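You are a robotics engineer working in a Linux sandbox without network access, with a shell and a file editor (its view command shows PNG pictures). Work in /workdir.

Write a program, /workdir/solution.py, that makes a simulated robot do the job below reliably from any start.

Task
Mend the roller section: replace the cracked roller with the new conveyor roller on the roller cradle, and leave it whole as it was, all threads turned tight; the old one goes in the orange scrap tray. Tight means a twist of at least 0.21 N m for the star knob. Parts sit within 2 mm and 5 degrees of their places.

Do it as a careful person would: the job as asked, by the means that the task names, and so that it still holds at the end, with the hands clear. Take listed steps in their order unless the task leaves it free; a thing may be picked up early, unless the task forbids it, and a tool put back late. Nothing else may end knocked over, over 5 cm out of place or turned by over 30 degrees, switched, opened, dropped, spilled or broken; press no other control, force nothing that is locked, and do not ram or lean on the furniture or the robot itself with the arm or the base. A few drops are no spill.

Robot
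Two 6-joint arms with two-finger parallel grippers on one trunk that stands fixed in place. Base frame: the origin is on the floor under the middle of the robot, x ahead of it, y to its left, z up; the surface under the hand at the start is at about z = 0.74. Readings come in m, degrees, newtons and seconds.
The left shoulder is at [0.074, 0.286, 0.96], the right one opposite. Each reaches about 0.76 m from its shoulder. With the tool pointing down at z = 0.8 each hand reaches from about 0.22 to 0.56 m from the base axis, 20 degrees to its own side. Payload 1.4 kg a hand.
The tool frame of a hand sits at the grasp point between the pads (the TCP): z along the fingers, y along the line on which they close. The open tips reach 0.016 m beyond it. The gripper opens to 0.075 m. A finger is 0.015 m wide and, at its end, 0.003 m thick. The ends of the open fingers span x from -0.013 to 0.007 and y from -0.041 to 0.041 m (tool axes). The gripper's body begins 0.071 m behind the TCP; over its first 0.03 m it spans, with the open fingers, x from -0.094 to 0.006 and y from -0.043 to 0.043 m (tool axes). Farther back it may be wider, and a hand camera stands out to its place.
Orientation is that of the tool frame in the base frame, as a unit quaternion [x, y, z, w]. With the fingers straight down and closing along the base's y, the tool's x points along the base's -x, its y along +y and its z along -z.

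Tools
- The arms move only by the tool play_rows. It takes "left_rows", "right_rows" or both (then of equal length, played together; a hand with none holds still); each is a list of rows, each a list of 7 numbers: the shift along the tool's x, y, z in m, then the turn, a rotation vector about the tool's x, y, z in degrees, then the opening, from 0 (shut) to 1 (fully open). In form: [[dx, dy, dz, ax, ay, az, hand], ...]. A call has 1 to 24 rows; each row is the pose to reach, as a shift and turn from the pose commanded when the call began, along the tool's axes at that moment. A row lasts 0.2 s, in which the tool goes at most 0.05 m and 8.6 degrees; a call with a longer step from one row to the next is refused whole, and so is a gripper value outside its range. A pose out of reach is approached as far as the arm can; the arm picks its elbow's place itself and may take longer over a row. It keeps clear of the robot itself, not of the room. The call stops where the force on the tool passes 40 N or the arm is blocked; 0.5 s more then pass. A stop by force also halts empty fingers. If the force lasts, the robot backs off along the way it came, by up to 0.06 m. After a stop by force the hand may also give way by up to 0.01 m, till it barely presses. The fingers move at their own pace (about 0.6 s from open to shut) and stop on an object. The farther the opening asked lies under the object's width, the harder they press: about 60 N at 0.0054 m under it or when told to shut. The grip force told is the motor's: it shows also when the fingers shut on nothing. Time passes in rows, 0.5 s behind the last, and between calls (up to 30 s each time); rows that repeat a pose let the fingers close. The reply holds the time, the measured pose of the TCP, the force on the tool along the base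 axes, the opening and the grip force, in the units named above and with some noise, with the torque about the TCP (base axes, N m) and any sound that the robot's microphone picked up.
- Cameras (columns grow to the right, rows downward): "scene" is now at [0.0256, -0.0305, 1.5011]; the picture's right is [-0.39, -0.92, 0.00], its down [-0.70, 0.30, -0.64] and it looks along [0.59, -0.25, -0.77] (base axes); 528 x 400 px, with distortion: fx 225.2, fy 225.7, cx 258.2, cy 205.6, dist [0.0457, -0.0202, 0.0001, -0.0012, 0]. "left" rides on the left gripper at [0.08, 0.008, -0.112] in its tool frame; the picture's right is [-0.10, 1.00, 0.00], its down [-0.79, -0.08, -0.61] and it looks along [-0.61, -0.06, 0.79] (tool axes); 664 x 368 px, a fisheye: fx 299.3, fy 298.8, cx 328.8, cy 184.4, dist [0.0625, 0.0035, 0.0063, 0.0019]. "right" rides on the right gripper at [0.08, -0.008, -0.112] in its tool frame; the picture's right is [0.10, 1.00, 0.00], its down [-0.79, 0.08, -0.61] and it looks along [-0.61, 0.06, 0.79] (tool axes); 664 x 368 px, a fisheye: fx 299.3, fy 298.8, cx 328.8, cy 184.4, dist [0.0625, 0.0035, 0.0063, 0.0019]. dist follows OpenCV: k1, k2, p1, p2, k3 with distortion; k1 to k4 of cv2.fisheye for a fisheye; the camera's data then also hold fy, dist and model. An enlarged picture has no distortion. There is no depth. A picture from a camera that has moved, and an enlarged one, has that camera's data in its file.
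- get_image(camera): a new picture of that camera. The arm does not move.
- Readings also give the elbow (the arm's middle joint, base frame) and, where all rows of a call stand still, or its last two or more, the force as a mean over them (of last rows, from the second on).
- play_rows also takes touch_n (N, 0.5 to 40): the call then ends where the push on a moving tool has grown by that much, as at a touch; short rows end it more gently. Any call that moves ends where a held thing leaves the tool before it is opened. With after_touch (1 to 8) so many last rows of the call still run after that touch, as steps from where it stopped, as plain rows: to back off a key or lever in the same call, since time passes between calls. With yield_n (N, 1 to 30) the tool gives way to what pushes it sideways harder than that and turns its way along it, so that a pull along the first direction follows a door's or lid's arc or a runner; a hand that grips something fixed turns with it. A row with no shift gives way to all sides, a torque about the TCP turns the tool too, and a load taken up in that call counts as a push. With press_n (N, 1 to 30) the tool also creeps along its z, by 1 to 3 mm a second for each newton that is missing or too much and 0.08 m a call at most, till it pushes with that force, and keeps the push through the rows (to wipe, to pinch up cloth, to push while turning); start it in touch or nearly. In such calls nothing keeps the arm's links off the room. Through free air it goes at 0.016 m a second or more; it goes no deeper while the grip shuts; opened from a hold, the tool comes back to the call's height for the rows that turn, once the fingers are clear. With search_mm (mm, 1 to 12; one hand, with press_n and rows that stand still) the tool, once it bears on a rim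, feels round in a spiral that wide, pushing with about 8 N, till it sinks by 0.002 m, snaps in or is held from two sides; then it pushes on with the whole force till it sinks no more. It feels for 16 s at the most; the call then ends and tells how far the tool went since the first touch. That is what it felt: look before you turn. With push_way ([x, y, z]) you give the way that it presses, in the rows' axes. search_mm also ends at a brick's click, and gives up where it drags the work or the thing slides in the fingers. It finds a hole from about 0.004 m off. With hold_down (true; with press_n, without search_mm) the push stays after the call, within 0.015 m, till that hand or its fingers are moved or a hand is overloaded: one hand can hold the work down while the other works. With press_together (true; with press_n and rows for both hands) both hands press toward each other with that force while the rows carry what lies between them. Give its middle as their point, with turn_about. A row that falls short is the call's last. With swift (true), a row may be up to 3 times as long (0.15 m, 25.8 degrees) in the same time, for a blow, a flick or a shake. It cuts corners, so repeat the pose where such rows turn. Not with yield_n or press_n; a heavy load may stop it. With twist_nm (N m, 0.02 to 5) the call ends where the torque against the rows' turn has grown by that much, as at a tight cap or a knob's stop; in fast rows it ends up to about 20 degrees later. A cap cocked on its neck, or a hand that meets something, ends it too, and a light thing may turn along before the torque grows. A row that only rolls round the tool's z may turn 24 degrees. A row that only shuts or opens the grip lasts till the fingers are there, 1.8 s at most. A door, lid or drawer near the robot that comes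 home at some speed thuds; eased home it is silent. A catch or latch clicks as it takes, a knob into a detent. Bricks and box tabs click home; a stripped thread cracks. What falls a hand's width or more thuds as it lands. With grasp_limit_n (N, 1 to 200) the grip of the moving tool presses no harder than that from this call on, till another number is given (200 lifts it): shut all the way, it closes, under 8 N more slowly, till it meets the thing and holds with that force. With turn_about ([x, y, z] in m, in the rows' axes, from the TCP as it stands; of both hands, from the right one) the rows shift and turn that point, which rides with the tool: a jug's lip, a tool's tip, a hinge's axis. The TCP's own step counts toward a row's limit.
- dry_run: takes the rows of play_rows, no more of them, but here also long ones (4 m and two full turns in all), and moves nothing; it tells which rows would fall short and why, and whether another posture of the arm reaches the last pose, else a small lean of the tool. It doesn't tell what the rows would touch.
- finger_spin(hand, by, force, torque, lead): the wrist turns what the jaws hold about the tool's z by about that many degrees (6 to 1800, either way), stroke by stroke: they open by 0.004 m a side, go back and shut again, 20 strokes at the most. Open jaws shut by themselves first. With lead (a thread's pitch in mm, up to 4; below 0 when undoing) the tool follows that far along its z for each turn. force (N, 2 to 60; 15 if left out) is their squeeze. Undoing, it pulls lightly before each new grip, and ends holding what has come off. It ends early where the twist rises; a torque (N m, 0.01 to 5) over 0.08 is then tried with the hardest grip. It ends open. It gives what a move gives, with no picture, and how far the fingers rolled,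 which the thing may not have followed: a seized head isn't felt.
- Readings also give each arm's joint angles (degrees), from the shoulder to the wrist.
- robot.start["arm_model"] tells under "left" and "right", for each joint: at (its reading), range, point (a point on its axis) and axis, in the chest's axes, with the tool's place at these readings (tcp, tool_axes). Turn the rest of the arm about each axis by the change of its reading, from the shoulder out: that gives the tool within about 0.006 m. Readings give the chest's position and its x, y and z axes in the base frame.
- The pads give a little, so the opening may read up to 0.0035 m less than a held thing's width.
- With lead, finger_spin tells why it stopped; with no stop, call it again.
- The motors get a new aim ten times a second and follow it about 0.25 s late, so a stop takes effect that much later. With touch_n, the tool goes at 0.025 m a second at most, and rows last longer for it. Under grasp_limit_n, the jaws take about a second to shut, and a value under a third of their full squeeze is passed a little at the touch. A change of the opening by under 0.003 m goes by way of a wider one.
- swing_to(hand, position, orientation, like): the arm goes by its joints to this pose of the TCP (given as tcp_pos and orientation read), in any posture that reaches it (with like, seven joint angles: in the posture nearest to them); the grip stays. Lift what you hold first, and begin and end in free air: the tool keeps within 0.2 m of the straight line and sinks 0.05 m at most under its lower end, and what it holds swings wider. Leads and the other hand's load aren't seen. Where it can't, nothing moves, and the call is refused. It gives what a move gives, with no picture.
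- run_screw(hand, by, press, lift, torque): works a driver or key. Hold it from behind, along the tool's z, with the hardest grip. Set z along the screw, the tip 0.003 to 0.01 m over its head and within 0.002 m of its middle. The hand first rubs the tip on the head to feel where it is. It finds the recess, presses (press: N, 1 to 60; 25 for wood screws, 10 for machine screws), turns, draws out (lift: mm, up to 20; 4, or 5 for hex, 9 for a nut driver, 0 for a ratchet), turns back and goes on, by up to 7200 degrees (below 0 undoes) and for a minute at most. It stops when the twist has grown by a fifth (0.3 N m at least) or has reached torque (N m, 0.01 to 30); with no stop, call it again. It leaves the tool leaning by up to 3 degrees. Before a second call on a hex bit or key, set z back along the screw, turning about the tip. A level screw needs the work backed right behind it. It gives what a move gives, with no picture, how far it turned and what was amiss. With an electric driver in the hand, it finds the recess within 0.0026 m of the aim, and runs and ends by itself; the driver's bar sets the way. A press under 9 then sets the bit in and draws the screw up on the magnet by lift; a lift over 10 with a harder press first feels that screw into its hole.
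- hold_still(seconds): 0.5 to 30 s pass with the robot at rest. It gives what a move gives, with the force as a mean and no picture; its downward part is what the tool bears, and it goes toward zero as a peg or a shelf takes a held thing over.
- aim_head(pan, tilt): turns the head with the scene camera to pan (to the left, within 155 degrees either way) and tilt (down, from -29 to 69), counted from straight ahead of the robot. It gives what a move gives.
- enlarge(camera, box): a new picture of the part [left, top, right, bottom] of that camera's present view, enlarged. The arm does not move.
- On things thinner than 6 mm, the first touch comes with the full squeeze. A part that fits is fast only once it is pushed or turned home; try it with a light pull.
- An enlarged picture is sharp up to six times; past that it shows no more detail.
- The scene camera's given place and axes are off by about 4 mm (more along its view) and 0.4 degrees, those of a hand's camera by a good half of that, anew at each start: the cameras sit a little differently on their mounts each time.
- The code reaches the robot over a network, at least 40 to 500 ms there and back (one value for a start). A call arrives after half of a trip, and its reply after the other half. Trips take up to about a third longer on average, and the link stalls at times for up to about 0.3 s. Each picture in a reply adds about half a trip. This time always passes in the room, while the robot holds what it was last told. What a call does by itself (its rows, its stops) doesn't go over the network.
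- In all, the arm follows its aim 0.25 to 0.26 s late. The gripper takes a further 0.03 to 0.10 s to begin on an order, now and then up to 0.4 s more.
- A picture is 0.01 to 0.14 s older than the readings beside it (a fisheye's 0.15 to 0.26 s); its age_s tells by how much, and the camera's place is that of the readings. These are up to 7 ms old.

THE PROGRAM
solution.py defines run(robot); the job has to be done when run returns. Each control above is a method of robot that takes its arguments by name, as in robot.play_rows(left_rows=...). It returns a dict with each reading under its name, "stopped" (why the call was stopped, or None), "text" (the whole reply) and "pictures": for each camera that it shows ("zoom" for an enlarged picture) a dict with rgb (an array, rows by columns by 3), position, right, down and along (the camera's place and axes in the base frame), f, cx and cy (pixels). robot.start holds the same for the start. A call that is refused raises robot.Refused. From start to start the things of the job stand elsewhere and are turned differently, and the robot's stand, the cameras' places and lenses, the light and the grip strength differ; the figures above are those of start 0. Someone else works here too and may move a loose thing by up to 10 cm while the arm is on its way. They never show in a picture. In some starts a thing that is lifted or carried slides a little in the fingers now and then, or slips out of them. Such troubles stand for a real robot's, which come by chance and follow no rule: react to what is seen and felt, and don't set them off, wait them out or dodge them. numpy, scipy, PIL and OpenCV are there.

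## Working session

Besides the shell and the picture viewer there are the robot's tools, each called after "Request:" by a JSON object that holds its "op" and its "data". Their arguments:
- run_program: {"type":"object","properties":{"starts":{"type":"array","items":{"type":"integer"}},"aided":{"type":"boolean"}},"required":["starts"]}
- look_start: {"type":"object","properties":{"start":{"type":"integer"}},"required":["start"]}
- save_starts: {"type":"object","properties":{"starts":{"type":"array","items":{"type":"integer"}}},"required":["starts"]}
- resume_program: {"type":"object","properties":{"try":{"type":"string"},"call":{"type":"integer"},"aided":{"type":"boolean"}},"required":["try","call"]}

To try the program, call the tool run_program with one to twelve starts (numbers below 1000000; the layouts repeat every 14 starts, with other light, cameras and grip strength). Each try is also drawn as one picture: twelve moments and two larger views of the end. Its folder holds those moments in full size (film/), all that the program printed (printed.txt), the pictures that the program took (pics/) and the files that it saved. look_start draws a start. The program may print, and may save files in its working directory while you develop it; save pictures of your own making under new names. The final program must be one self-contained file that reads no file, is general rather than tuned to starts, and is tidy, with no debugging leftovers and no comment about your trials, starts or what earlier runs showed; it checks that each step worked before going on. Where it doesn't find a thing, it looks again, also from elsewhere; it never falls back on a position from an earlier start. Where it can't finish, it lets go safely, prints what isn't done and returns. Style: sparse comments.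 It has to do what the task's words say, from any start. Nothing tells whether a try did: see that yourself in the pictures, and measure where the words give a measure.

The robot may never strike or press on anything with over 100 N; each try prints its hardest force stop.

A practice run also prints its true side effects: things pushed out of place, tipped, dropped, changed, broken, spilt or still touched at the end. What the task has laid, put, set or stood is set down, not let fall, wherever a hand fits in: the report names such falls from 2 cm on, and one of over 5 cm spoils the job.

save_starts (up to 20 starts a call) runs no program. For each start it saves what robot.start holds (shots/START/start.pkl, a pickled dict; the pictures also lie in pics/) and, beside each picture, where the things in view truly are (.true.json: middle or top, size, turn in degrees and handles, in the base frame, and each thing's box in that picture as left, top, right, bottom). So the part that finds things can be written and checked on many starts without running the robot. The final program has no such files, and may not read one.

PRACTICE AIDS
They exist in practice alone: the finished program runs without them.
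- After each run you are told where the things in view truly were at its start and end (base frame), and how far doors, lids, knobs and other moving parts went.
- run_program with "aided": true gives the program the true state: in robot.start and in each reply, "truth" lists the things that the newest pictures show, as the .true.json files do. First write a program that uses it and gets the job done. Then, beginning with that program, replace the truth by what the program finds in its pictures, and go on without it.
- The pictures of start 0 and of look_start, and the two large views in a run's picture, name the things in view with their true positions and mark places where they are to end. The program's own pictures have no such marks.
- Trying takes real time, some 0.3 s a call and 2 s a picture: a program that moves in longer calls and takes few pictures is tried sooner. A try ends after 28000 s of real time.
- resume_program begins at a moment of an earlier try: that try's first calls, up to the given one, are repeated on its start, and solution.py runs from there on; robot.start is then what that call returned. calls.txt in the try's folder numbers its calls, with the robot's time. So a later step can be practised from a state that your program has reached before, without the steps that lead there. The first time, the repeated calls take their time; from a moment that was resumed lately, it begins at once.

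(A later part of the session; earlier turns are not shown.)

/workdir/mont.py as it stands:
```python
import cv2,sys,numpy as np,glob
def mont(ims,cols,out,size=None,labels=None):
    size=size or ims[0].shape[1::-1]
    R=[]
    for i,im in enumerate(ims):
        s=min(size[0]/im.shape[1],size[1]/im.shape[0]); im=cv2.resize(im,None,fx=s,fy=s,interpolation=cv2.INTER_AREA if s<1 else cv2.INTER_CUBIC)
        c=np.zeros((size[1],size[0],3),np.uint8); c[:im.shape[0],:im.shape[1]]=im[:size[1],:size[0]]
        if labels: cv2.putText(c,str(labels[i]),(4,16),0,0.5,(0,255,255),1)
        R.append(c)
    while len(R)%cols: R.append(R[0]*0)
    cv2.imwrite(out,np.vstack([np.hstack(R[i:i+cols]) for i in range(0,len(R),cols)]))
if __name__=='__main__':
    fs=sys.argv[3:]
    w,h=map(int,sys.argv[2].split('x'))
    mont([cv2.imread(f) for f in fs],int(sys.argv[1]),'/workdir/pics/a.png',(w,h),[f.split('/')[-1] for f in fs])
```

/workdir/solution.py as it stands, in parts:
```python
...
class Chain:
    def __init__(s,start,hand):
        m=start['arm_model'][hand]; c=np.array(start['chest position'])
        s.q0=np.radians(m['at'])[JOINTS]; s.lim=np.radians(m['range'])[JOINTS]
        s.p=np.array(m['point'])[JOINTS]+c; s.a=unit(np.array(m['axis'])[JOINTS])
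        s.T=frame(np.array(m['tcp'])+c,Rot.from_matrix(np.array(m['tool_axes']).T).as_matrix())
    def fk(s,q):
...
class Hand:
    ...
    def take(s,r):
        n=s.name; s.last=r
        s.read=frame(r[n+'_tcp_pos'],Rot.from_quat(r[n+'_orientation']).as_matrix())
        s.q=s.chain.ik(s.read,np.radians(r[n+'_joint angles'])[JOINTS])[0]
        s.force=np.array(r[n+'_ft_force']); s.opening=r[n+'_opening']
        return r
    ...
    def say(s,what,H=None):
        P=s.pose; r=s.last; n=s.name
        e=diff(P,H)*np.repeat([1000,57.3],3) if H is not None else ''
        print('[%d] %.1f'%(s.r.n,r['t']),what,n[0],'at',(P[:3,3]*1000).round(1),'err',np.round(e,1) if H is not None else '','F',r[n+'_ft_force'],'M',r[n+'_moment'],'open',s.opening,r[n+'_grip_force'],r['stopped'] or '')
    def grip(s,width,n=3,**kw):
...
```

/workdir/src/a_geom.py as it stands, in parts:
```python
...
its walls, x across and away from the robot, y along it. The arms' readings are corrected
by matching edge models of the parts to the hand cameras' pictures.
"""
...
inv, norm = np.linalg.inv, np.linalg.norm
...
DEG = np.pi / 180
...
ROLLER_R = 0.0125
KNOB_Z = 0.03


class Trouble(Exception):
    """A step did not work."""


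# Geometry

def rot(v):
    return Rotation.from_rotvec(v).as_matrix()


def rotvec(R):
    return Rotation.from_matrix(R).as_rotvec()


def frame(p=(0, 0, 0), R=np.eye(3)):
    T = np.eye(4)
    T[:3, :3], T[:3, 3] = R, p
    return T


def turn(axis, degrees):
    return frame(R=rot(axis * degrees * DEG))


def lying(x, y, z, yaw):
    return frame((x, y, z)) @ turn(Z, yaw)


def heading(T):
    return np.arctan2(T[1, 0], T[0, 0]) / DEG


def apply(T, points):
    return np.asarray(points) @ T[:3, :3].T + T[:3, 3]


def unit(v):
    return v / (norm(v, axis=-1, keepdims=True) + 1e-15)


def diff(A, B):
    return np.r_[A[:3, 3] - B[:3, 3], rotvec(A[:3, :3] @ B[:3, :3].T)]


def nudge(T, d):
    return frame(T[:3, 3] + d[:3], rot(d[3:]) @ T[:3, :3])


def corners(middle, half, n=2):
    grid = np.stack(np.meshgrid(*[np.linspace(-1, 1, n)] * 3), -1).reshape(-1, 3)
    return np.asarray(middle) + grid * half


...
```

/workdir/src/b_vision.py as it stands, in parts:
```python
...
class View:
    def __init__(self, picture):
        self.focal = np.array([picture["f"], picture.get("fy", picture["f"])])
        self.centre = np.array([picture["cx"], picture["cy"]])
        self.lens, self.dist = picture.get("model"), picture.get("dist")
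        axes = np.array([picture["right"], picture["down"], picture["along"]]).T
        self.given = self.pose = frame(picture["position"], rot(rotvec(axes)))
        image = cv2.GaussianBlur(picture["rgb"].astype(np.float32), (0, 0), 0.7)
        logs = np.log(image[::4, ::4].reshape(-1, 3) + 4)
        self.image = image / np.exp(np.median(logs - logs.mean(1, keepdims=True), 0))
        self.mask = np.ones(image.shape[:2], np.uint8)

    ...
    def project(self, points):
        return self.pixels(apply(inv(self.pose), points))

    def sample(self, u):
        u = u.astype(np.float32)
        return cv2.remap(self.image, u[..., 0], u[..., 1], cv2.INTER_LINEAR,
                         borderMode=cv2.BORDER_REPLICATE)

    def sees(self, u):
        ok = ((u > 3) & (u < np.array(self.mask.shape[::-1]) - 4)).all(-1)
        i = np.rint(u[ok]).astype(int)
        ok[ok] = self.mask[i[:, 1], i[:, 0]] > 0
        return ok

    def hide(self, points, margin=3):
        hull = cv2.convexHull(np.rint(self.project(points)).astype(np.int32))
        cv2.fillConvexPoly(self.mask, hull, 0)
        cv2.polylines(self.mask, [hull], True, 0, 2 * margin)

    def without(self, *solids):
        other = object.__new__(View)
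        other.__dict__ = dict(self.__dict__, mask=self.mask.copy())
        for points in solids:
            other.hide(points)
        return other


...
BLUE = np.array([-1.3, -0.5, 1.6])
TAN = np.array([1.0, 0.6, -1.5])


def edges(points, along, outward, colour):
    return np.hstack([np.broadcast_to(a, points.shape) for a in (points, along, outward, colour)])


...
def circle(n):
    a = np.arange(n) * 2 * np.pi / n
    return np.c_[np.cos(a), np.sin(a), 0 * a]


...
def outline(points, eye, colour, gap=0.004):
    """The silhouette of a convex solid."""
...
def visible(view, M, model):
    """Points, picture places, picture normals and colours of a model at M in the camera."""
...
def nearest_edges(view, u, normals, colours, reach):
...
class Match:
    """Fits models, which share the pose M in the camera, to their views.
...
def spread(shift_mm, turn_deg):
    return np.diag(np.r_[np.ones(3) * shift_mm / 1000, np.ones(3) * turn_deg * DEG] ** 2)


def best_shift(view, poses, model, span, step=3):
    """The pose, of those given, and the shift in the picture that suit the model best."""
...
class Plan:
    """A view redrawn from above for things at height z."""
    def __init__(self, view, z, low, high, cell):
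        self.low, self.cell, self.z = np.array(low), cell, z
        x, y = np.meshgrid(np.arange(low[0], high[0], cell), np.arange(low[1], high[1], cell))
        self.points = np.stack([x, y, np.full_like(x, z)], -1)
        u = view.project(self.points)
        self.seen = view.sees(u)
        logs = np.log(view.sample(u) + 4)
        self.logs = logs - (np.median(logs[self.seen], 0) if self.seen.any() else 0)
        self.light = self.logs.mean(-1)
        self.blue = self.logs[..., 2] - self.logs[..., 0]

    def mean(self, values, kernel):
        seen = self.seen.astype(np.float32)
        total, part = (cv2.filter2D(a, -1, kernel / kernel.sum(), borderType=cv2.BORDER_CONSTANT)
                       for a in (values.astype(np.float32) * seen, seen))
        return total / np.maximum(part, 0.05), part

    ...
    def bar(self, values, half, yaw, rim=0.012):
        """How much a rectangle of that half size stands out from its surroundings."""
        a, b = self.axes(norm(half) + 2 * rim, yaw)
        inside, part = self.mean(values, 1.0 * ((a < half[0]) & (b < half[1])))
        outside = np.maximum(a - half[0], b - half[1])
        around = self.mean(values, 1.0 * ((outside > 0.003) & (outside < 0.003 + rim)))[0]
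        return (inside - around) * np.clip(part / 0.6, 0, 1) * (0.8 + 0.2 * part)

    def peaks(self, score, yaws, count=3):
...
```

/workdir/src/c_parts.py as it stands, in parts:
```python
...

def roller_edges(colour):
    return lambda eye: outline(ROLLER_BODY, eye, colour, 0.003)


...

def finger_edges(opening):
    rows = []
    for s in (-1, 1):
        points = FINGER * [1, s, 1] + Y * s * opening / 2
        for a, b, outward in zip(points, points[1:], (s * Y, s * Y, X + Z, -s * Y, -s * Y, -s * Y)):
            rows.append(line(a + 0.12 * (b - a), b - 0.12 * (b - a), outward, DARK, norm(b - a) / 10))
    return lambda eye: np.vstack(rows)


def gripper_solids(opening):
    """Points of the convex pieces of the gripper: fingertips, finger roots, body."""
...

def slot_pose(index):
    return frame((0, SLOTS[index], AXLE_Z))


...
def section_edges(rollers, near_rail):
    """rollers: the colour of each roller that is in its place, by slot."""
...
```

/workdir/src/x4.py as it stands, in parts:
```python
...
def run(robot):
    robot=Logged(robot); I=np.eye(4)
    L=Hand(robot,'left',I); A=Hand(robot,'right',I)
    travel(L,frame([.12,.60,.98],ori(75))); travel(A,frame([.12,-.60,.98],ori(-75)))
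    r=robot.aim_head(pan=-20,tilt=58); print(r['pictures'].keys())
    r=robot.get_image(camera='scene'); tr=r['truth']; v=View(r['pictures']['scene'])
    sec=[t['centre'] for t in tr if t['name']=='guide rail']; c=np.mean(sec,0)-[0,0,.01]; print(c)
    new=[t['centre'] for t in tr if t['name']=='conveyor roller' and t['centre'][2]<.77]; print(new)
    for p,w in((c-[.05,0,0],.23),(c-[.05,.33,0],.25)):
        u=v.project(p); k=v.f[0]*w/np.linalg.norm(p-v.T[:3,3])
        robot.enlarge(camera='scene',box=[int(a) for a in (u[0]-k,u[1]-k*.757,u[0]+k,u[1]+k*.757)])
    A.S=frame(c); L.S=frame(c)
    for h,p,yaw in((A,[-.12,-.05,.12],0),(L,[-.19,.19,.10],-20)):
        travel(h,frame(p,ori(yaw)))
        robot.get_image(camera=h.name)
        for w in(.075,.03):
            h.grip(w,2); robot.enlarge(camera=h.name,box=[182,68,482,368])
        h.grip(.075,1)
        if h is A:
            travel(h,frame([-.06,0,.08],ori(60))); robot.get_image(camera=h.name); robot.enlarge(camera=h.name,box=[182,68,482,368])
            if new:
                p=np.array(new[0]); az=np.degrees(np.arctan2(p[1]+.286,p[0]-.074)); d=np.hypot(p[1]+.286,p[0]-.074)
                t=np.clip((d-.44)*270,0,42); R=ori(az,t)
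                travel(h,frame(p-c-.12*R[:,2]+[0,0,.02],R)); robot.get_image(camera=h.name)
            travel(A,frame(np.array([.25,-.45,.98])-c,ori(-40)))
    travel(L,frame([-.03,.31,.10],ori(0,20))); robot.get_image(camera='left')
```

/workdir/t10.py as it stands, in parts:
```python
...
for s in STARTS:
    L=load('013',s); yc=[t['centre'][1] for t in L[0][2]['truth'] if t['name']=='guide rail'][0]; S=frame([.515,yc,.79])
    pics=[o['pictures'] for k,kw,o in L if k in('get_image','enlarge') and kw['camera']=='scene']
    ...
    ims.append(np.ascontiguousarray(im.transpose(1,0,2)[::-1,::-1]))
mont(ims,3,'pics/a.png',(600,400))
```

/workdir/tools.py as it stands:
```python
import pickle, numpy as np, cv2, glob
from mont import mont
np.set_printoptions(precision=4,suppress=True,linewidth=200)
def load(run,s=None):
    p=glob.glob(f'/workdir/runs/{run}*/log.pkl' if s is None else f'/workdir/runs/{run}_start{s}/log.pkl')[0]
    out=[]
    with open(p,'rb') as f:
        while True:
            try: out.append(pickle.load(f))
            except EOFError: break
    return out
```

```bash
cd /workdir && cat > src/d_arm.py <<'EOF'
# The arms

class Chain:
    """The kinematics of one arm."""
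    JOINTS = [0, 1, 3, 4, 5, 6]

    def __init__(self, start, side):
        model = start["arm_model"][side]
        chest = frame(start["chest position"], rot(rotvec(np.array(start["chest axes"]).T)))
        self.zero = np.radians(model["at"])[self.JOINTS]
        self.low, self.high = np.radians(model["range"])[self.JOINTS].T
        self.points = apply(chest, model["point"])[self.JOINTS]
        self.axes = unit(np.array(model["axis"]) @ chest[:3, :3].T)[self.JOINTS]
        self.tool = chest @ frame(model["tcp"], rot(rotvec(np.array(model["tool_axes"]).T)))

    def forward(self, q):
        R, t, points, axes = np.eye(3), np.zeros(3), [], []
        for point, axis, Q in zip(self.points, self.axes, rot(self.axes * (q - self.zero)[:, None])):
            points.append(R @ point + t)
            axes.append(R @ axis)
            t, R = t + R @ (point - Q @ point), R @ Q
        T = frame(t, R) @ self.tool
        return T, np.c_[np.cross(axes, T[:3, 3] - points), axes].T

    def solve(self, T, q):
        """Joint angles near q for the pose T, and by how much they miss it."""
        weight = np.repeat([1, 0.2], 3)
        for _ in range(40):
            F, J = self.forward(q)
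            miss, J = diff(T, F) * weight, J * weight[:, None]
            if norm(miss) < 1e-5:
                break
            step = np.linalg.solve(J.T @ J + 2e-5 * np.eye(6), J.T @ miss)
            q = np.clip(q + step * min(1, 0.4 / abs(step).max()), self.low, self.high)
        return q, norm(miss)

    def slack(self, q):
        """Degrees left to the nearest limit; a straight elbow is given more room."""
        return min(*(q - self.low), *(self.high - q), q[2] - 20 * DEG) / DEG


class Hand:
    """An arm with its gripper and camera.

    A Kalman filter keeps the errors of the readings: an offset for each joint, the error
    of the section's place, and a second offset for each joint that fades as it moves.
    """
    WANDER = np.r_[np.zeros(12), np.radians([0.15, 0.15, 0.2, 0.25, 0.25, 0.25])] ** 2

    def __init__(self, robot, side):
        self.robot, self.side = robot, side
        self.sign = 1 if side == "left" else -1
        self.chain = Chain(robot.start, side)
        self.section = np.eye(4)
        self.errors = np.zeros(18)
        self.cov = np.diag(np.r_[np.radians([1, 2, 2, 3, 2, 3]), [0.006] * 3, 0.003, 0.003, 0.01,
                                 np.zeros(6)] ** 2 + self.WANDER)
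        self.width = OPEN
        self.part = self.seat = self.fingers = None
        self.touching = False
        self.note(robot.start)
        self.command, self.rest = self.read, self.q
        self.mount = self.given_mount = inv(self.read) @ View(robot.start["pictures"][side]).given

    def note(self, reply):
        def reading(name):
            return np.array(reply[f"{self.side}_{name}"])
        self.read = frame(reading("tcp_pos"), Rotation.from_quat(reading("orientation")).as_matrix())
        self.q = self.chain.solve(self.read, np.radians(reading("joint angles"))[Chain.JOINTS])[0]
        self.force, self.moment = reading("ft_force"), reading("moment")
        self.opening = float(reading("opening"))

    def corrected(self, errors):
        tool = self.chain.forward(self.q + errors[:6] + errors[12:])[0]
        return inv(nudge(self.section, errors[6:12])) @ tool

    @property
    def pose(self):
        return self.corrected(self.errors)

    @property
    def held(self):
        return self.pose @ self.seat

    def joints(self, pose, near=None):
        """The joint readings at which the tool truly has this pose, or None."""
        offsets = self.errors[:6] + self.errors[12:]
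        goal = nudge(self.section, self.errors[6:12]) @ pose
        q, miss = self.chain.solve(goal, self.rest if near is None else near + offsets)
        return q - offsets if miss < 1e-3 else None

    def slack(self, pose):
        q = self.joints(pose)
        return -1 if q is None else self.chain.slack(q)

    def play(self, aims, base=None, **options):
        """Plays poses in the terms of the readings; tells why it stopped, if it did."""
        base = self.command if base is None else base
        for i in range(0, len(aims), 24):
            steps = [inv(base) @ T for T in aims[i:i + 24]]
            rows = [[*T[:3, 3], *rotvec(T[:3, :3]) / DEG, self.width / OPEN] for T in steps]
            before = self.q
            reply = self.robot.play_rows(**{f"{self.side}_rows": np.array(rows).tolist()}, **options)
            self.note(reply)
            fade = np.r_[np.ones(12), np.exp(-abs(self.q - before) / 0.1 - 0.02)]
            self.errors = self.errors * fade
            self.cov = self.cov * np.outer(fade, fade) + np.diag((1 - fade ** 2) * self.WANDER)
            self.command, base = self.command @ steps[-1], base @ steps[-1]
            pull = 1 if reply["stopped"] else 0 if self.touching else 0.2
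            self.command = nudge(self.command, pull * diff(self.read, self.command))
            dev_play(self, reply, base, options)  #dev
            if self.part and self.opening < self.part.width - 0.006:
                part, self.part = self.part, None
                raise Lost(part)
            if reply["stopped"]:
                if "touch_n" in options or "twist_nm" in options:
                    return reply["stopped"]
                raise Trouble(f"the {self.side} arm {reply['stopped']}")

    def follow(self, poses, base=None, **options):
        q, aims = self.q, []
        for pose in poses:
            q = self.joints(pose, q)
            if q is None or self.chain.slack(q) < 0.5:
                raise Trouble(f"the {self.side} arm cannot reach {pose[:3, 3].round(2)}")
            aims.append(self.chain.forward(q)[0])
        return self.play(aims, base, **options)

    def commanded(self):
        return self.pose @ inv(self.read) @ self.command

    def move(self, goal, step=0.02, turn_step=6, by_reading=False, **options):
        start = self.pose if by_reading else self.commanded()
        d = diff(goal, start)
        n = int(max(norm(d[:3]) / step, norm(d[3:]) / DEG / turn_step)) + 1
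        poses = [nudge(start, d * i / n) for i in range(1, n + 1)] + [goal]
        return self.follow(poses, self.read if by_reading else None, **options)

    def shift(self, by, **options):
        return self.move(frame(by) @ self.commanded(), **options)

    def settle(self, goal, within=0.0007):
        """Works off the friction of the joints by the readings; only in free air."""
        for _ in range(4):
            d = diff(goal, self.pose)
            if norm(d[:3]) < within and norm(d[3:]) < 10 * within:
                return
            self.move(goal, by_reading=True)

    def route(self, *goals):
        """Poses, in the terms of the readings, of a way by the joints through the goals."""
        stops = [self.chain.solve(self.command, self.q)[0]] + [self.joints(goal) for goal in goals]
        if any(q is None for q in stops):
            return None
        aims = []
        for a, b in zip(stops, stops[1:]):
            coarse = [self.chain.forward(q)[0] for q in np.linspace(a, b, 13)]
            d = np.array([diff(A, B) for A, B in zip(coarse, coarse[1:])])
            n = 12 * max(norm(d[:, :3], axis=1).max() / 0.035, norm(d[:, 3:], axis=1).max() / DEG / 7.5)
            aims += [self.chain.forward(q)[0] for q in np.linspace(a, b, int(n) + 2)[1:]]
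        return aims + aims[-1:]

    def open(self, width):
        self.part, self.width = None, width
        self.play([self.command])
        self.touching = False

    def shut(self, force):
        self.width, self.touching = 0, True
        self.play([self.command], grasp_limit_n=force)

    def grasp(self, part, pose, force):
        self.shut(force)
        if abs(self.opening - part.width) > 0.005:
            self.open(part.width + 0.015)
            raise Trouble(f"the {self.side} hand missed the {part.name}")
        self.part, self.seat = part, between_fingers(inv(self.pose) @ pose)

    def picture(self, box=None):
        if box:
            view = View(self.robot.enlarge(camera=self.side, box=box)["pictures"]["zoom"])
        else:
            view = View(self.robot.get_image(camera=self.side)["pictures"][self.side])
        self.read = view.given @ inv(self.given_mount)
        self.q = self.chain.solve(self.read, self.q)[0]
        view.pose = self.pose @ self.mount
        return view

    def look(self, box=None):
        view = self.picture(box)
        for points in gripper_solids(self.opening):
            view.hide(apply(self.pose, points))
        return view

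    def calibrate(self):
        """Finds how the camera sits relative to the fingers."""
        pairs = []
        for width in (OPEN, 0.03):
            self.open(width)
            pairs.append((self.picture(CLOSE_UP), finger_edges(self.opening)))
        M = inv(self.given_mount)
        _, shift = best_shift(pairs[0][0], [M], pairs[0][1], 30, 2)
        match = Match(pairs, frame((*shift * M[2, 3], 0)) @ M, spread(4, 0.15))
        dev_log("calibrate", self.side, match.share, (inv(match.M) - self.given_mount)[:3, 3] * 1000)  #dev
        if match.share > 0.55:
            self.mount = inv(match.M)
        return match.share > 0.55

    def sight(self, view, model):
        """Corrects the readings by a view of the section; tells whether that worked."""
        pose = self.pose
        J = np.array([diff(self.corrected(self.errors + 1e-5 * e), pose) for e in np.eye(18)]).T / 1e-5
        expected = J @ self.cov @ J.T
        doubt = np.sqrt(np.trace(expected[3:, 3:])) / DEG
        turns = np.arange(-6, 7, 3) if doubt > 1.5 else [0]
        M, shift = best_shift(view, [turn(Z, a) @ inv(view.pose) for a in turns], model,
                              48 if doubt > 1.5 else 15)
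        M = frame(R=rot([-shift[1], shift[0], 0])) @ M
        match = Match([(view, model)], M, spread(15, 4), 10 if doubt > 1.5 else 6)
        dev_fit("sight", view, match, model)  #dev
        if match.share < 0.5 or match.count < 90:
            return False
        seen = inv(match.M) @ inv(self.mount)
        lever = np.eye(6)
        lever[:3, 3:] = np.cross(np.eye(3), seen[:3, 3]).T
        noise = lever @ match.cov @ lever.T / 2 + spread(0.1, 0.06)
        news, total = diff(seen, pose), expected + noise
        dev_log("  news", news * MM_DEG, "chi2 %.0f" % (news @ inv(total) @ news))  #dev
        if news @ inv(total) @ news > 60 and (match.share < 0.65 or match.count < 150):
            return False
        gain = self.cov @ J.T @ inv(total)
        self.errors, self.cov = self.errors + gain @ news, self.cov - gain @ J @ self.cov
        view.pose = self.pose @ self.mount
        return True

    def inspect(self, view):
        """Measures how the held part sits in the fingers; tells whether that worked."""
        model, camera = self.part.edges, inv(self.mount)
        give = spread(np.array([3, 0.4, 3]), np.array([0.5, 4, 0.5]))
        match = Match([(view, model)], camera @ self.seat, give, 6)
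        if match.share < 0.8:
            poses = [camera @ self.seat @ frame((x, 0, z)) @ turn(Y, a)
                     for x in np.arange(-6, 7) * 0.003 for z in np.arange(-3, 3) * 0.003
                     for a in range(-24, 25, 6)]
            other = Match([(view, model)], best_shift(view, poses, model, 0)[0], give, 6)
            match = max(match, other, key=lambda m: m.share)
        dev_fit("inspect " + self.part.name, view, match, model)  #dev
        if match.share < 0.5:
            return False
        dev_log("  slid", diff(inv(self.seat) @ self.mount @ match.M, np.eye(4)) * MM_DEG)  #dev
        self.seat = self.mount @ match.M
        return True


def between_fingers(T):
    """The nearest pose to T, in the tool's frame, that the shut fingers allow."""
    x, y = unit(T[:3, 0] * [1, 0, 1]), Y * np.sign(T[1, 1])
    return frame(T[:3, 3] * [1, 0, 1], np.c_[x, y, np.cross(x, y)])


EOF
python3 - <<'EOF'
p='/workdir/src/a_geom.py'; s=open(p).read()
s=s.replace('''KNOB_Z = 0.03

''','''KNOB_Z = 0.03
OPEN = 0.075
CLOSE_UP = [182, 68, 482, 368]

''').replace('''    """A step did not work."""

''','''    """A step did not work."""


class Lost(Trouble):
    def __init__(self, part):
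        super().__init__(f"the {part.name} slipped out of the fingers")
        part.lost = True

''')
open(p,'w').write(s)
EOF
cat > src/dev.py <<'EOF'
import pickle as _pickle
MM_DEG = np.repeat([1000, 1 / DEG], 3)
np.set_printoptions(precision=1, suppress=True, linewidth=200, floatmode="fixed")
_DEV = {"n": 0, "t": 0, "txt": None, "pk": None, "fit": 0, "truth": None}
def dev_log(*a):
    if _DEV["txt"] is None: print(*a); return
    print("[%d %.0f]" % (_DEV["n"], _DEV["t"]), *[("%.2f" % x if isinstance(x, float) else x) for x in a], file=_DEV["txt"], flush=True)
def dev_note(k, v):
    if _DEV["pk"]: _pickle.dump(("note", k, v), _DEV["pk"]); _DEV["pk"].flush()
def dev_pose(T):
    return "%s y%.1f p%.1f r%.1f" % (T[:3, 3] * 1000, heading(T), np.arcsin(np.clip(T[2, 0], -1, 1)) / DEG, np.arcsin(np.clip(T[2, 1], -1, 1)) / DEG)
def dev_play(h, r, base, options):
    n = h.side
    dev_log(n[0], dev_pose(h.pose @ np.diag([-1., 1, -1, 1])), "lag", diff(h.read, base) * MM_DEG, "F", h.force, "Mz %.2f" % h.moment[2],
            "w %.1f/%.0f" % (h.opening * 1000, r[n + "_grip_force"]), " ".join("%s=%s" % kv for kv in options.items()), (r["stopped"] or "")[:110],
            *[l for l in r["text"].split("\n") if "sound" in l or "heard" in l])
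def dev_fit(what, view, match, model):
    _DEV["fit"] += 1
    dev_log("fit#%d" % _DEV["fit"], what, "%.2f/%d" % (match.share, match.count))
    if _DEV["pk"]:
        p, u, nn, c = visible(view, match.M, model)
        ok = np.zeros(len(u), bool)
        if len(u):
            d, w = nearest_edges(view, u, nn, c, 1.5); ok = (abs(d) < .8) & (w > .3)
        dev_note("fit", (_DEV["fit"], what, view.number, u.astype(np.float32), ok, match.M, view.pose, np.packbits(view.mask)))
class Logged:
    def __init__(s, robot):
        s.r = robot; s.start = robot.start; s.Refused = robot.Refused
        _DEV["pk"] = open("log.pkl", "wb"); _DEV["txt"] = open("log.txt", "w")
        _pickle.dump(("start", {}, dict(robot.start)), _DEV["pk"])
    def __getattr__(s, k):
        fn = getattr(s.r, k)
        def call(**kw):
            out = fn(**kw); _DEV["n"] += 1; _DEV["t"] = out.get("t", _DEV["t"]); _DEV["truth"] = out.get("truth", _DEV["truth"])
            for p in out["pictures"].values(): p["number"] = _DEV["n"]
            _pickle.dump((k, kw, dict(out)), _DEV["pk"]); _DEV["pk"].flush()
            return out
        return call
EOF
python3 - <<'EOF'
p='/workdir/src/b_vision.py'; s=open(p).read()
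s=s.replace('''        self.lens, self.dist = picture.get("model"), picture.get("dist")
''','''        self.lens, self.dist = picture.get("model"), picture.get("dist")
        self.number = picture.get("number")  #dev
''')
open(p,'w').write(s)
EOF
cat > build.py <<'EOF'
import sys,re
final='final' in sys.argv
extra=[a for a in sys.argv[1:] if a!='final']
import glob,os
parts=sorted(glob.glob('/workdir/src/[a-g]_*.py'))
out=[]
for p in parts:
    out.append(open(p).read().strip('\n'))
    if 'a_geom' in p and not final: out.append(open('/workdir/src/dev.py').read())
for e in extra: out.append(open(f'/workdir/src/{e}.py').read())
s='\n\n\n'.join(out)+'\n'
if final: s=''.join(l for l in s.splitlines(True) if not l.rstrip().endswith('#dev'))
open('/workdir/solution.py','w').write(s)
compile(s,'solution.py','exec'); print(len(s.splitlines()),'lines')
EOF
```

```text
(no output)
```

```bash
cd /workdir && python3 - <<'EOF'
p='/workdir/src/d_arm.py'; s=open(p).read()
a=s.index('    def inspect(self, view):')
s=s[:a]+'''    def inspect(self, view):
        """Measures how the held part sits in the fingers; tells whether that worked."""
        part, camera = self.part, inv(self.mount)
        axes = np.kron(np.eye(2), self.seat[:3, :3].T)
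        give = axes @ spread([3, 0.4, 3], [0.5, 4, 0.5 if part.long else 10]) @ axes.T
        match = Match([(view, part.edges)], camera @ self.seat, give, 6)
        if match.share < 0.8:
            poses = [camera @ nudge(self.seat, np.r_[0.003 * x, 0, 0.003 * z, Y * a * DEG]) @ turn(Z, b)
                     for x in range(-5, 6) for z in range(-3, 4) for a in range(-21, 22, 7)
                     for b in ((0,) if part.long else (0, 30))]
            other = Match([(view, part.edges)], best_shift(view, poses, part.edges, 0)[0], give, 6)
            match = max(match, other, key=lambda m: m.share)
        dev_fit("inspect " + part.name, view, match, part.edges)  #dev
        if match.share < 0.5:
            return False
        dev_log("  slid", diff(self.mount @ match.M, self.seat) * MM_DEG)  #dev
        self.seat = self.mount @ match.M
        return True
'''
s=s.replace('''        self.part, self.seat = part, between_fingers(inv(self.pose) @ pose)
''','''        T = inv(self.pose) @ pose
        z = unit(T[:3, 2] * [1, 0, 1])
        y = unit(np.cross(z, T[:3, 0] * [1, not part.long, 1]))
        self.part, self.seat = part, frame(T[:3, 3] * [1, 0, 1], np.c_[np.cross(y, z), y, z])
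''')
s=s.replace("self.part = self.seat = self.fingers = None","self.part = self.seat = None")
open(p,'w').write(s)

p='/workdir/src/b_vision.py'; s=open(p).read()
s=s.replace('''    return np.diag(np.r_[np.ones(3) * shift_mm / 1000, np.ones(3) * turn_deg * DEG] ** 2)''','''    return np.diag(np.r_[np.ones(3) / 1000 * shift_mm, np.ones(3) * DEG * turn_deg] ** 2)''')
s=s.replace('''TAN = np.array([1.0, 0.6, -1.5])
''','''TAN = np.array([1.0, 0.6, -1.5])
ORANGE = np.array([0.8, -0.2, -0.6])
''')
s=s.replace('''        self.blue = self.logs[..., 2] - self.logs[..., 0]
''','')
s=s.replace('''        self.low, self.cell, self.z = np.array(low), cell, z
''','''        self.cell = cell
''')
open(p,'w').write(s)

p='/workdir/src/c_parts.py'; s=open(p).read()
s=s.replace('''def finger_edges(opening):''','''def tray_edges(eye):
    return outline(np.vstack([corners((0, 0, 0.0155), (0.085, 0.055, 0.002)),
                              corners((0, 0, -0.016), (0.082, 0.052, 0.0015))]), eye, ORANGE)


class Part:
    """A loose thing: its half size, its looks and its pose when last seen."""

    def __init__(self, name, half, model, colour, pose=None):
        self.name, self.half, self.edges, self.colour = name, np.array(half), model, colour
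        self.pose, self.lost = pose, False
        self.width, self.long = 2 * half[1], half[0] > 1.2 * half[1]

    def solid(self, T, n=2):
        return apply(T, corners(0, self.half, n))


def finger_edges(opening):''')
s=s.replace('''def slot_pose(index):''','''def hand_points(opening):
    wrist = corners((-0.044, 0, -0.17), (0.05, 0.05, 0.07), 4)
    camera = corners((0.055, 0, -0.125), (0.045, 0.025, 0.025), 3)
    return np.vstack([*gripper_solids(opening), wrist, camera])


def slot_pose(index):''')
s=s.replace('''def roller_edges(colour):''','''SECTION_BOXES = [((0, 0, -0.015), (0.07, 0.153, 0.035)), ((0, 0, -0.046), (0.092, 0.153, 0.004)),
                 ((RAIL_X, 0, 0.03), (0.016, 0.016, 0.01)), ((-RAIL_X, 0, 0.03), (0.016, 0.016, 0.01))]


def roller_edges(colour):''').replace('''1000


SECTION_BOXES''','''1000
SECTION_BOXES''')
open(p,'w').write(s)
EOF
cat > src/e_bench.py <<'EOF'
# The bench

def level(T, long=True):
    """T with its y axis level, and its x axis too unless the thing is long."""
    x = unit(T[:3, 0] * [1, 1, long])
    y = unit(np.cross(Z, x))
    return frame(T[:3, 3], np.c_[x, y, np.cross(x, y)])


def beside_section(view):
    return view.without(*[corners(middle, half, 5) for middle, half in SECTION_BOXES[::2]])


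def candidates(part, view, middle, radius, count, z=None):
    z = TABLE + part.half[2] if z is None else z
    reach = radius + part.half[0] + 0.03
    plan = Plan(view, z, middle[:2] - reach, middle[:2] + reach, 0.002 if radius < 0.2 else 0.004)
    colour = np.clip(plan.logs @ part.colour, 0, 0.6)
    near = norm(plan.points[..., :2] - middle[:2], axis=-1) < radius
    half = np.minimum(part.half[:2], [0.05 if part.half[0] < 0.07 else 1, 1])
    yaws = np.arange(0, 180, 1 + 0.4 // part.half[0]) if part.long else [0]
    found = plan.peaks(lambda yaw: plan.bar(colour, half, yaw) * near, yaws, count)
    return [T for score, T in found if score > max(0.08, 0.5 * found[0][0])]


def fit_part(part, view, T):
    """The match of a part that lies at about T."""
    turns = (-4, 0, 4) if part.long else (0, 15, 30, 45)
    poses = [inv(view.pose) @ frame(Z * z) @ T @ turn(Z, a) for a in turns for z in (-0.006, 0, 0.006)]
    M, shift = best_shift(view, poses, part.edges, 12, 2)
    M = frame(R=rot([-shift[1], shift[0], 0])) @ M
    match = Match([(view, part.edges)], M, spread([8, 8, 5], [1.5, 1.5, 8]), 5)
    dev_fit("find " + part.name, view, match, part.edges)  #dev
    match.whole = match.count / len(part.edges(inv(match.M)[:3, 3]))
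    match.merit = match.share + 0.5 * match.whole if match.share > 0.55 and match.whole > 0.25 else 0
    match.pose = level(view.pose @ match.M, part.long)
    return match


def spot(part, view, radius):
    """Where a hand's view shows the part, near where it was, or None."""
    view = beside_section(view)
    matches = [fit_part(part, view, part.pose)]
    if matches[0].share < 0.8 or not matches[0].merit:
        matches += [fit_part(part, view, T) for T in candidates(part, view, part.pose[:3, 3], radius, 3)]
    best = max(matches, key=lambda match: match.merit)
    return best.pose if best.merit else None


class Bench:
    """What the head camera shows."""
    HEAD = [(-20, 58), (10, 55), (-45, 55)]
    LOW, HIGH, CELL = np.array([-0.4, -0.65]), np.array([0.4, 0.65]), 0.004

    def __init__(self, robot):
        self.robot = robot
        self.correction = np.eye(4)
        self.view = self.section = self.cracked = None
        self.parts, self.fields = [], {}

    def look(self, pan, tilt):
        self.robot.aim_head(pan=pan, tilt=tilt)
        self.view = View(self.robot.get_image(camera="scene")["pictures"]["scene"])
        self.view.pose = self.correction @ self.view.given

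    def zoom(self, middle, radius):
        size = np.array(self.view.mask.shape[::-1])
        half = size / size[1] * self.view.focal[0] * radius / norm(middle - self.view.pose[:3, 3])
        half = np.maximum(half, size / 12)
        at = np.clip(self.view.project(middle), half, size - half)
        box = np.r_[at - half, at + half].astype(int).tolist()
        view = View(self.robot.enlarge(camera="scene", box=box)["pictures"]["zoom"])
        view.pose = self.correction @ view.given
        return view

    def find_section(self):
        model = section_edges({}, True)
        for head in self.HEAD:
            self.look(*head)
            plan = Plan(self.view, BENCH_HEIGHT - TABLE + 0.02, (0.2, -0.6), (0.8, 0.6), 0.004)

            def rails(yaw):
                across, along = plan.axes(0.19, yaw)
                off = abs(across - RAIL_X)
                on = (off < 0.008) & (along < 0.15)
                beside = (abs(off - 0.029) < 0.011) & (along < 0.15)
                beyond = (off < 0.012) & (abs(along - 0.169) < 0.011)
                return plan.mean(plan.light, 1.0 * on)[0] - plan.mean(plan.light, 1.0 * (beside | beyond))[0]

            for _, T in plan.peaks(rails, np.arange(-45, 46, 3)):
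                view = self.zoom(T[:3, 3], 0.18)
                poses = [inv(view.pose) @ T @ lying(0, 0, z - 0.02, a)
                         for a in range(-2, 3) for z in (-0.02, 0, 0.02)]
                M, shift = best_shift(view, poses, model, 24, 2)
                match = Match([(view, model)], frame((*shift * M[2, 3], 0)) @ M, spread(20, [0.4, 0.4, 3]), 6)
                dev_fit("section", view, match, model)  #dev
                if match.share > 0.75:
                    return self.take_section(view, match)
        raise Trouble("the roller section is not in sight")

    def take_section(self, view, match):
        seen = view.given @ match.M
        self.section, self.correction = level(seen, False), inv(seen)
        for v in (view, self.view):
            v.pose = self.correction @ v.given
        tops = np.array([apply(slot_pose(i), corners((0, 0, 0.011), (0.03, 0.004, 0), 5)) for i in range(6)])
        colours = np.median(np.log(view.sample(view.project(tops)) + 4), axis=1)
        odd = (np.median(colours, axis=0) - colours) @ BLUE
        if odd.max() < 0.3:
            raise Trouble("no cracked roller is in sight")
        self.cracked = int(odd.argmax())

    def find(self, part):
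        """Searches the whole bench for a part, with the arms out of the way."""
        for head in [None] + self.HEAD:
            if head:
                self.look(*head)
            for T in candidates(part, beside_section(self.view), np.zeros(3), 0.6, 4):
                match = fit_part(part, beside_section(self.zoom(T[:3, 3], part.half[0] + 0.03)), T)
                if match.merit:
                    part.pose, part.lost = match.pose, False
                    dev_log("found", part.name, dev_pose(part.pose))  #dev
                    return
        raise Trouble(f"the {part.name} is not in sight")

    def map_clutter(self):
        """Notes where things stand that are none of the known parts, and which are tall."""
        view = self.view.without(*[corners(middle, np.add(half, 0.003)) for middle, half in SECTION_BOXES],
                                 *[part.solid(part.pose) for part in self.parts])
        plan = Plan(self.view, TABLE, self.LOW, self.HIGH, self.CELL)
        slope = np.hypot(*[cv2.Sobel(plan.logs, -1, *d) / 8 for d in ((1, 0), (0, 1))]).max(-1)
        busy = (slope > 0.05) | (norm(plan.logs - plan.light[..., None], axis=-1) > 0.17) | ~plan.seen
        busy = cv2.morphologyEx(busy.astype(np.uint8), cv2.MORPH_CLOSE, np.ones((3, 3)))
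        labels = cv2.connectedComponents(1 - busy, connectivity=4)[1]
        near = (norm(plan.points[..., :2], axis=-1) < 0.3) & (labels > 0)
        low = (labels != np.bincount(labels[near]).argmax()) & (view.sees(view.project(plan.points)) | ~plan.seen)
        low = cv2.morphologyEx(low.astype(np.uint8), cv2.MORPH_OPEN, np.ones((4, 4))) > 0
        tall = low & (plan.points[..., 0] > -0.2)
        eye = view.pose[:3, 3]
        for z in np.arange(0.02, 0.2, 0.02):
            behind = eye + (plan.points - eye) * (eye[2] - TABLE) / (eye[2] - TABLE - z)
            tall &= low[self.cells(behind)]
        for top, taken in ((TABLE + 0.035, low), (0.5, tall)):
            outside, inside = (cv2.distanceTransform(a.astype(np.uint8), cv2.DIST_L2, 3) for a in (~taken, taken))
            self.fields[top] = (outside - inside) * self.CELL

    def cells(self, points):
        i = np.rint((np.clip(points[..., :2], self.LOW, self.HIGH - 2 * self.CELL) - self.LOW) / self.CELL)
        return i[..., 1].astype(int), i[..., 0].astype(int)

    def clearance(self, points, but=()):
        """How far the points keep from everything on the bench."""
        gaps = [np.maximum(field[self.cells(points)], points[:, 2] - top) for top, field in self.fields.items()]
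        gaps += [(abs(points - middle) - half).max(1) for middle, half in SECTION_BOXES]
        gaps += [(abs(apply(inv(part.pose), points)) - part.half).max(1)
                 for part in self.parts if part not in but]
        return np.min(gaps)
EOF
cat > vis.py <<'EOF'
from tools import *
import glob as _g
for f in ['a_geom','dev']+[f.split('/')[-1][:-3] for f in sorted(_g.glob('/workdir/src/[b-g]_*.py'))]: exec(compile(open(f'/workdir/src/{f}.py').read(),f,'exec'))
def draw(view,M,model,k=1.5,im=None):
    if im is None: im=cv2.resize((view.image*(.75+.25*view.mask[...,None])).clip(0,255).astype(np.uint8)[:,:,::-1],None,fx=k,fy=k,interpolation=cv2.INTER_CUBIC)
    p,u,n,c=visible(view,M,model)
    if len(u):
      d,w=nearest_edges(view,u,n,c,1.5)
      for a,b,e in zip(u,d,w): cv2.circle(im,tuple(int(t) for t in np.rint((a+.5)*k-.5)),1,(0,255,0) if abs(b)<.8 and e>.3 else (0,0,255),-1)
    return im
STARTS=[0,2,3,4,5,6,7,8,9,10,12,13]
ALL={i:TAN if i==2 else BLUE for i in range(6)}
EOF
cat > t11.py <<'EOF'
from vis import *
import time
dev_fit=lambda *a:None
ims=[];ims2=[]
class Fake:
    def __init__(s,L): s.p=[o['pictures'] for k,kw,o in L if k in('get_image','enlarge') and kw['camera']=='scene']; s.n=0
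    def aim_head(s,**k): pass
    def get_image(s,**k): return {'pictures':s.p[0]}
    def enlarge(s,box,**k):
        s.n+=1
        if s.n==1: return {'pictures':s.p[1]}
        return {'pictures':{'zoom':s.p[0]['scene']}}
for s in STARTS:
    L=load('013',s); tr=[o['truth'] for k,kw,o in L if k=='get_image'][0]
    yc=[t['centre'][1] for t in tr if t['name']=='guide rail'][0]; S=frame([.515,yc,.79])
    t0=time.time(); b=Bench(Fake(L)); b.find_section()
    new=Part('new roller',(.06,.0125,.0125),roller_edges(BLUE),BLUE); tray=Part('tray',(.085,.055,.0175),tray_edges,ORANGE)
    print(s,b.cracked,[(np.array(t['centre'])-S[:3,3],t['yaw']) for t in tr if t['name']=='conveyor roller' and t['centre'][2]<.77][0][0]*1000,[dev_pose(T) for T in candidates(new,beside_section(b.view),np.zeros(3),.6,4)])
    for p in(new,tray):
        try: b.find(p); b.parts.append(p)
        except Trouble as e: print(e)
    b.map_clutter()
    p=Plan(b.view,TABLE,b.LOW,b.HIGH,b.CELL)
    im=(np.exp(p.logs)*110).clip(0,255).astype(np.uint8)[:,:,::-1].copy(); lo,ta=b.fields.values(); im[lo<0,1]//=2; im[ta<0,0]//=3
    ims.append(np.ascontiguousarray(im.transpose(1,0,2)[::-1,::-1]))
    # hand views
    for side,part in(('right',new),('left',tray)):
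        v=View([o['pictures'][side] for k,kw,o in L if k=='get_image' and kw['camera']==side][-1]); v.pose=inv(S)@v.given
        h=Hand(type('R',(),{'start':L[0][2]}),side); H=v.pose@inv(h.mount)
        for q in gripper_solids(.03 if 0 else .075): v.hide(apply(H,q))
        if part.pose is None: continue
        T=spot(part,v,.14); print('    hand',part.name,None if T is None else dev_pose(T))
        if s in (3,4,7,10,13,0) : ims2.append(draw(beside_section(v),fit_part(part,beside_section(v),T if T is not None else part.pose).M,part.edges,1))
    print('    %.1fs'%(time.time()-t0))
mont(ims,4,'pics/a.png',(400,250)); mont(ims2,3,'pics/b.png',(560,310))
EOF
python3 t11.py
```

```text
fit#1 section 0.99/329
0 2 [-215.0 -113.0  -37.0] ['[-214.0 -114.0  -37.5] y84.0 p0.0 r0.0', '[-218.0 -154.0  -37.5] y84.0 p0.0 r0.0', '[-210.0  -74.0  -37.5] y84.0 p0.0 r0.0']
fit#2 find new roller 0.94/94
found new roller [-211.6 -115.4  -44.0] y85.3 p0.2 r0.0
fit#3 find tray 0.67/106
found tray [  3.9 308.8 -35.5] y-0.0 p-0.3 r-0.0
fit#4 find new roller 0.72/71
fit#5 find new roller 0.71/70
fit#6 find new roller 0.32/32
fit#7 find new roller 0.50/49
    hand new roller [-204.4 -117.8  -38.8] y87.9 p-0.2 r0.0
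fit#8 find new roller 0.71/71
fit#9 find tray 0.96/98
    hand tray [ -1.5 314.0 -35.7] y1.1 p-1.4 r0.0
fit#10 find tray 0.96/98
    6.0s
fit#11 section 0.99/332
2 2 [-133.0 -205.0  -38.0] ['[-134.0 -202.0  -37.5] y77.0 p0.0 r0.0', '[-142.0 -242.0  -37.5] y77.0 p0.0 r0.0', '[-126.0 -162.0  -37.5] y84.0 p0.0 r0.0']
fit#12 find new roller 0.98/98
found new roller [-131.5 -205.5  -38.9] y77.6 p0.2 r0.0
fit#13 find tray 0.89/141
found tray [  1.6 309.7 -31.8] y-179.7 p0.9 r0.0
fit#14 find new roller 0.83/81
    hand new roller [-144.3 -206.4  -43.8] y75.3 p-0.5 r0.0
fit#15 find tray 0.96/100
    hand tray [ -0.2 306.1 -29.0] y-176.3 p0.2 r0.0
    5.1s
fit#16 section 0.98/324
3 2 [   7.0 -402.0  -38.0] ['[   2.0 -398.0  -37.5] y42.0 p0.0 r0.0', '[542.0 242.0 -37.5] y175.0 p0.0 r0.0']
fit#17 find new roller 0.65/65
found new roller [   2.9 -397.0  -38.2] y44.4 p0.1 r0.0
fit#18 find tray 0.72/113
found tray [ -0.3 308.2 -30.0] y0.0 p-0.7 r0.0
fit#19 find new roller 0.85/85
    hand new roller [   6.0 -401.5  -38.1] y45.7 p0.4 r0.0
fit#20 find new roller 0.83/83
fit#21 find tray 0.96/102
    hand tray [  2.8 302.6 -27.7] y0.8 p2.1 r0.0
fit#22 find tray 0.96/102
    6.3s
fit#23 section 0.98/323
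4 2 [ 125.0 -161.0  -38.0] ['[ 134.0 -166.0  -37.5] y84.0 p0.0 r0.0', '[538.0 158.0 -37.5] y175.0 p0.0 r0.0', '[366.0 -78.0 -37.5] y49.0 p0.0 r0.0', '[506.0 198.0 -37.5] y91.0 p0.0 r0.0']
fit#24 find new roller 1.00/57
found new roller [ 131.6 -164.7  -44.9] y92.0 p0.0 r0.0
fit#25 find tray 0.64/101
found tray [  4.7 309.0 -38.3] y-0.2 p0.6 r-0.0
fit#26 find new roller 0.76/54
fit#27 find new roller 0.77/55
fit#28 find new roller 0.50/44
    hand new roller [ 145.9 -169.4  -38.3] y90.3 p0.5 r0.0
fit#29 find new roller 0.77/55
fit#30 find tray 0.40/41
fit#31 find tray 0.40/59
fit#32 find tray 0.49/78
fit#33 find tray 0.31/33
    hand tray None
fit#34 find tray 0.40/41
    10.5s
fit#35 section 1.00/335
5 2 [-187.0  -41.0  -38.0] ['[-186.0  -42.0  -37.5] y112.0 p0.0 r0.0', '[-198.0   -2.0  -37.5] y105.0 p0.0 r0.0']
fit#36 find new roller 0.98/98
found new roller [-186.5  -41.3  -37.6] y108.9 p0.1 r0.0
fit#37 find tray 0.94/148
found tray [ -1.7 308.8 -28.1] y0.2 p-0.6 r0.0
fit#38 find new roller 0.88/86
    hand new roller [-194.2  -35.9  -36.3] y107.6 p1.4 r0.0
fit#39 find tray 0.96/100
    hand tray [  3.2 310.7 -32.8] y-5.6 p0.4 r-0.0
    7.9s
fit#40 section 1.00/332
6 2 [  96.0 -301.0  -38.0] ['[  94.0 -302.0  -37.5] y77.0 p0.0 r0.0', '[  98.0 -262.0  -37.5] y84.0 p0.0 r0.0', '[542.0 114.0 -37.5] y175.0 p0.0 r0.0', '[510.0 154.0 -37.5] y91.0 p0.0 r0.0']
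fit#41 find new roller 0.99/99
found new roller [  97.1 -302.1  -38.6] y80.9 p0.5 r0.0
fit#42 find tray 0.89/140
found tray [ -1.5 308.8 -28.2] y0.2 p-1.0 r0.0
fit#43 find new roller 0.66/65
fit#44 find new roller 0.82/80
fit#45 find new roller 0.11/11
fit#46 find new roller 0.05/5
    hand new roller [ 110.8 -302.7  -31.8] y73.2 p0.8 r0.0
fit#47 find tray 0.92/101
    hand tray [  8.9 298.3 -33.2] y3.4 p1.3 r0.0
    8.5s
fit#48 section 0.98/328
7 2 [ 156.0 -276.0  -38.0] ['[ 158.0 -274.0  -37.5] y154.0 p0.0 r0.0', '[ 194.0 -294.0  -37.5] y147.0 p0.0 r0.0', '[ 122.0 -254.0  -37.5] y154.0 p0.0 r0.0']
fit#49 find new roller 0.99/97
found new roller [ 156.0 -276.6  -38.2] y155.8 p0.1 r0.0
fit#50 find tray 0.39/61
fit#51 find tray 0.34/53
fit#52 find tray 0.86/136
found tray [ -1.7 308.5 -28.1] y0.3 p-1.1 r0.0
fit#53 find new roller 0.84/82
    hand new roller [ 161.3 -280.7  -32.7] y154.7 p-1.6 r0.0
fit#54 find new roller 0.90/88
fit#55 find tray 0.96/101
    hand tray [  5.4 311.1 -32.1] y-0.5 p1.1 r-0.0
fit#56 find tray 0.96/101
    8.5s
fit#57 section 0.99/331
8 2 [-165.0  -55.0  -38.0] ['[-166.0  -54.0  -37.5] y112.0 p0.0 r0.0', '[ 538.0 -250.0  -37.5] y168.0 p0.0 r0.0', '[-182.0  -14.0  -37.5] y112.0 p0.0 r0.0', '[-146.0  -90.0  -37.5] y119.0 p0.0 r0.0']
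fit#58 find new roller 0.94/94
found new roller [-163.7  -57.4  -38.1] y112.7 p0.2 r0.0
fit#59 find tray 0.41/65
fit#60 find tray 0.30/48
fit#61 find tray 0.87/137
found tray [  4.4 310.4 -35.3] y-0.3 p-0.3 r-0.0
fit#62 find new roller 0.67/66
fit#63 find new roller 0.65/64
fit#64 find new roller 0.53/52
fit#65 find new roller 0.54/53
    hand new roller [-160.5  -52.9  -37.9] y111.7 p1.0 r0.0
fit#66 find tray 0.95/106
    hand tray [ 16.4 298.1 -25.5] y-4.3 p5.6 r-0.0
    9.4s
fit#67 section 0.98/326
9 2 [-115.0 -211.0  -38.0] ['[-110.0 -206.0  -37.5] y147.0 p0.0 r0.0', '[ 538.0 -170.0  -37.5] y168.0 p0.0 r0.0', '[ 510.0 -202.0  -37.5] y84.0 p0.0 r0.0', '[-142.0 -182.0  -37.5] y140.0 p0.0 r0.0']
fit#68 find new roller 0.55/55
fit#69 find new roller 0.47/45
fit#70 find new roller 0.48/48
fit#71 find new roller 0.49/49
fit#72 find new roller 0.55/55
fit#73 find new roller 0.47/45
fit#74 find new roller 0.48/48
fit#75 find new roller 0.49/49
fit#76 find new roller 0.55/55
fit#77 find new roller 0.47/45
fit#78 find new roller 0.48/48
fit#79 find new roller 0.49/49
fit#80 find new roller 0.55/55
fit#81 find new roller 0.47/45
fit#82 find new roller 0.48/48
fit#83 find new roller 0.49/49
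the new roller is not in sight
fit#84 find tray 0.70/110
found tray [  6.6 310.9 -39.1] y0.2 p0.3 r0.0
fit#85 find tray 0.95/96
    hand tray [ -1.0 314.2 -36.8] y-1.8 p-1.8 r-0.0
    13.9s
fit#86 section 0.98/328
10 2 [ -12.0 -418.0  -38.0] ['[ -14.0 -414.0  -37.5] y35.0 p0.0 r0.0', '[ 538.0 -262.0  -37.5] y161.0 p0.0 r0.0']
fit#87 find new roller 0.62/62
found new roller [ -13.5 -412.4  -38.9] y34.0 p0.1 r0.0
fit#88 find tray 0.92/146
found tray [  0.3 309.2 -29.0] y0.4 p-1.0 r0.0
fit#89 find new roller 0.82/82
    hand new roller [ -16.4 -412.2  -35.1] y37.4 p-0.1 r0.0
fit#90 find new roller 0.80/80
fit#91 find tray 0.96/96
    hand tray [ -5.0 309.4 -37.4] y1.5 p-1.8 r0.0
fit#92 find tray 0.96/96
    8.4s
fit#93 section 0.99/328
12 2 [-125.0 -359.0  -38.0] ['[-126.0 -354.0  -37.5] y49.0 p0.0 r0.0']
fit#94 find new roller 0.82/82
found new roller [-124.5 -358.3  -37.4] y44.2 p0.1 r0.0
fit#95 find tray 0.72/114
found tray [  5.2 308.9 -38.6] y-0.2 p0.8 r-0.0
fit#96 find new roller 0.66/65
fit#97 find new roller 0.72/71
fit#98 find new roller 0.34/34
fit#99 find new roller 0.48/47
    hand new roller [-122.4 -365.3  -38.1] y42.2 p0.2 r0.0
fit#100 find tray 0.96/104
    hand tray [  3.6 298.5 -26.8] y-0.6 p2.3 r-0.0
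    9.0s
fit#101 section 1.00/333
13 2 [  35.0 -208.0  -38.0] ['[  34.0 -206.0  -37.5] y14.0 p0.0 r0.0', '[ 542.0 -254.0  -37.5] y168.0 p0.0 r0.0', '[ 510.0 -282.0  -37.5] y84.0 p0.0 r0.0', '[  74.0 -194.0  -37.5] y21.0 p0.0 r0.0']
fit#102 find new roller 0.98/80
found new roller [  37.2 -206.8  -37.3] y19.6 p-0.3 r0.0
fit#103 find tray 0.92/146
found tray [  3.6 311.0 -34.2] y0.2 p-0.4 r0.0
fit#104 find new roller 0.72/72
fit#105 find new roller 0.73/73
fit#106 find new roller 0.44/29
    hand new roller [  27.5 -205.5  -47.0] y18.1 p-0.2 r0.0
fit#107 find new roller 0.73/73
fit#108 find tray 0.96/93
    hand tray [ -7.9 311.4 -39.7] y-0.6 p-3.8 r-0.0
fit#109 find tray 0.96/94
    8.9s
```

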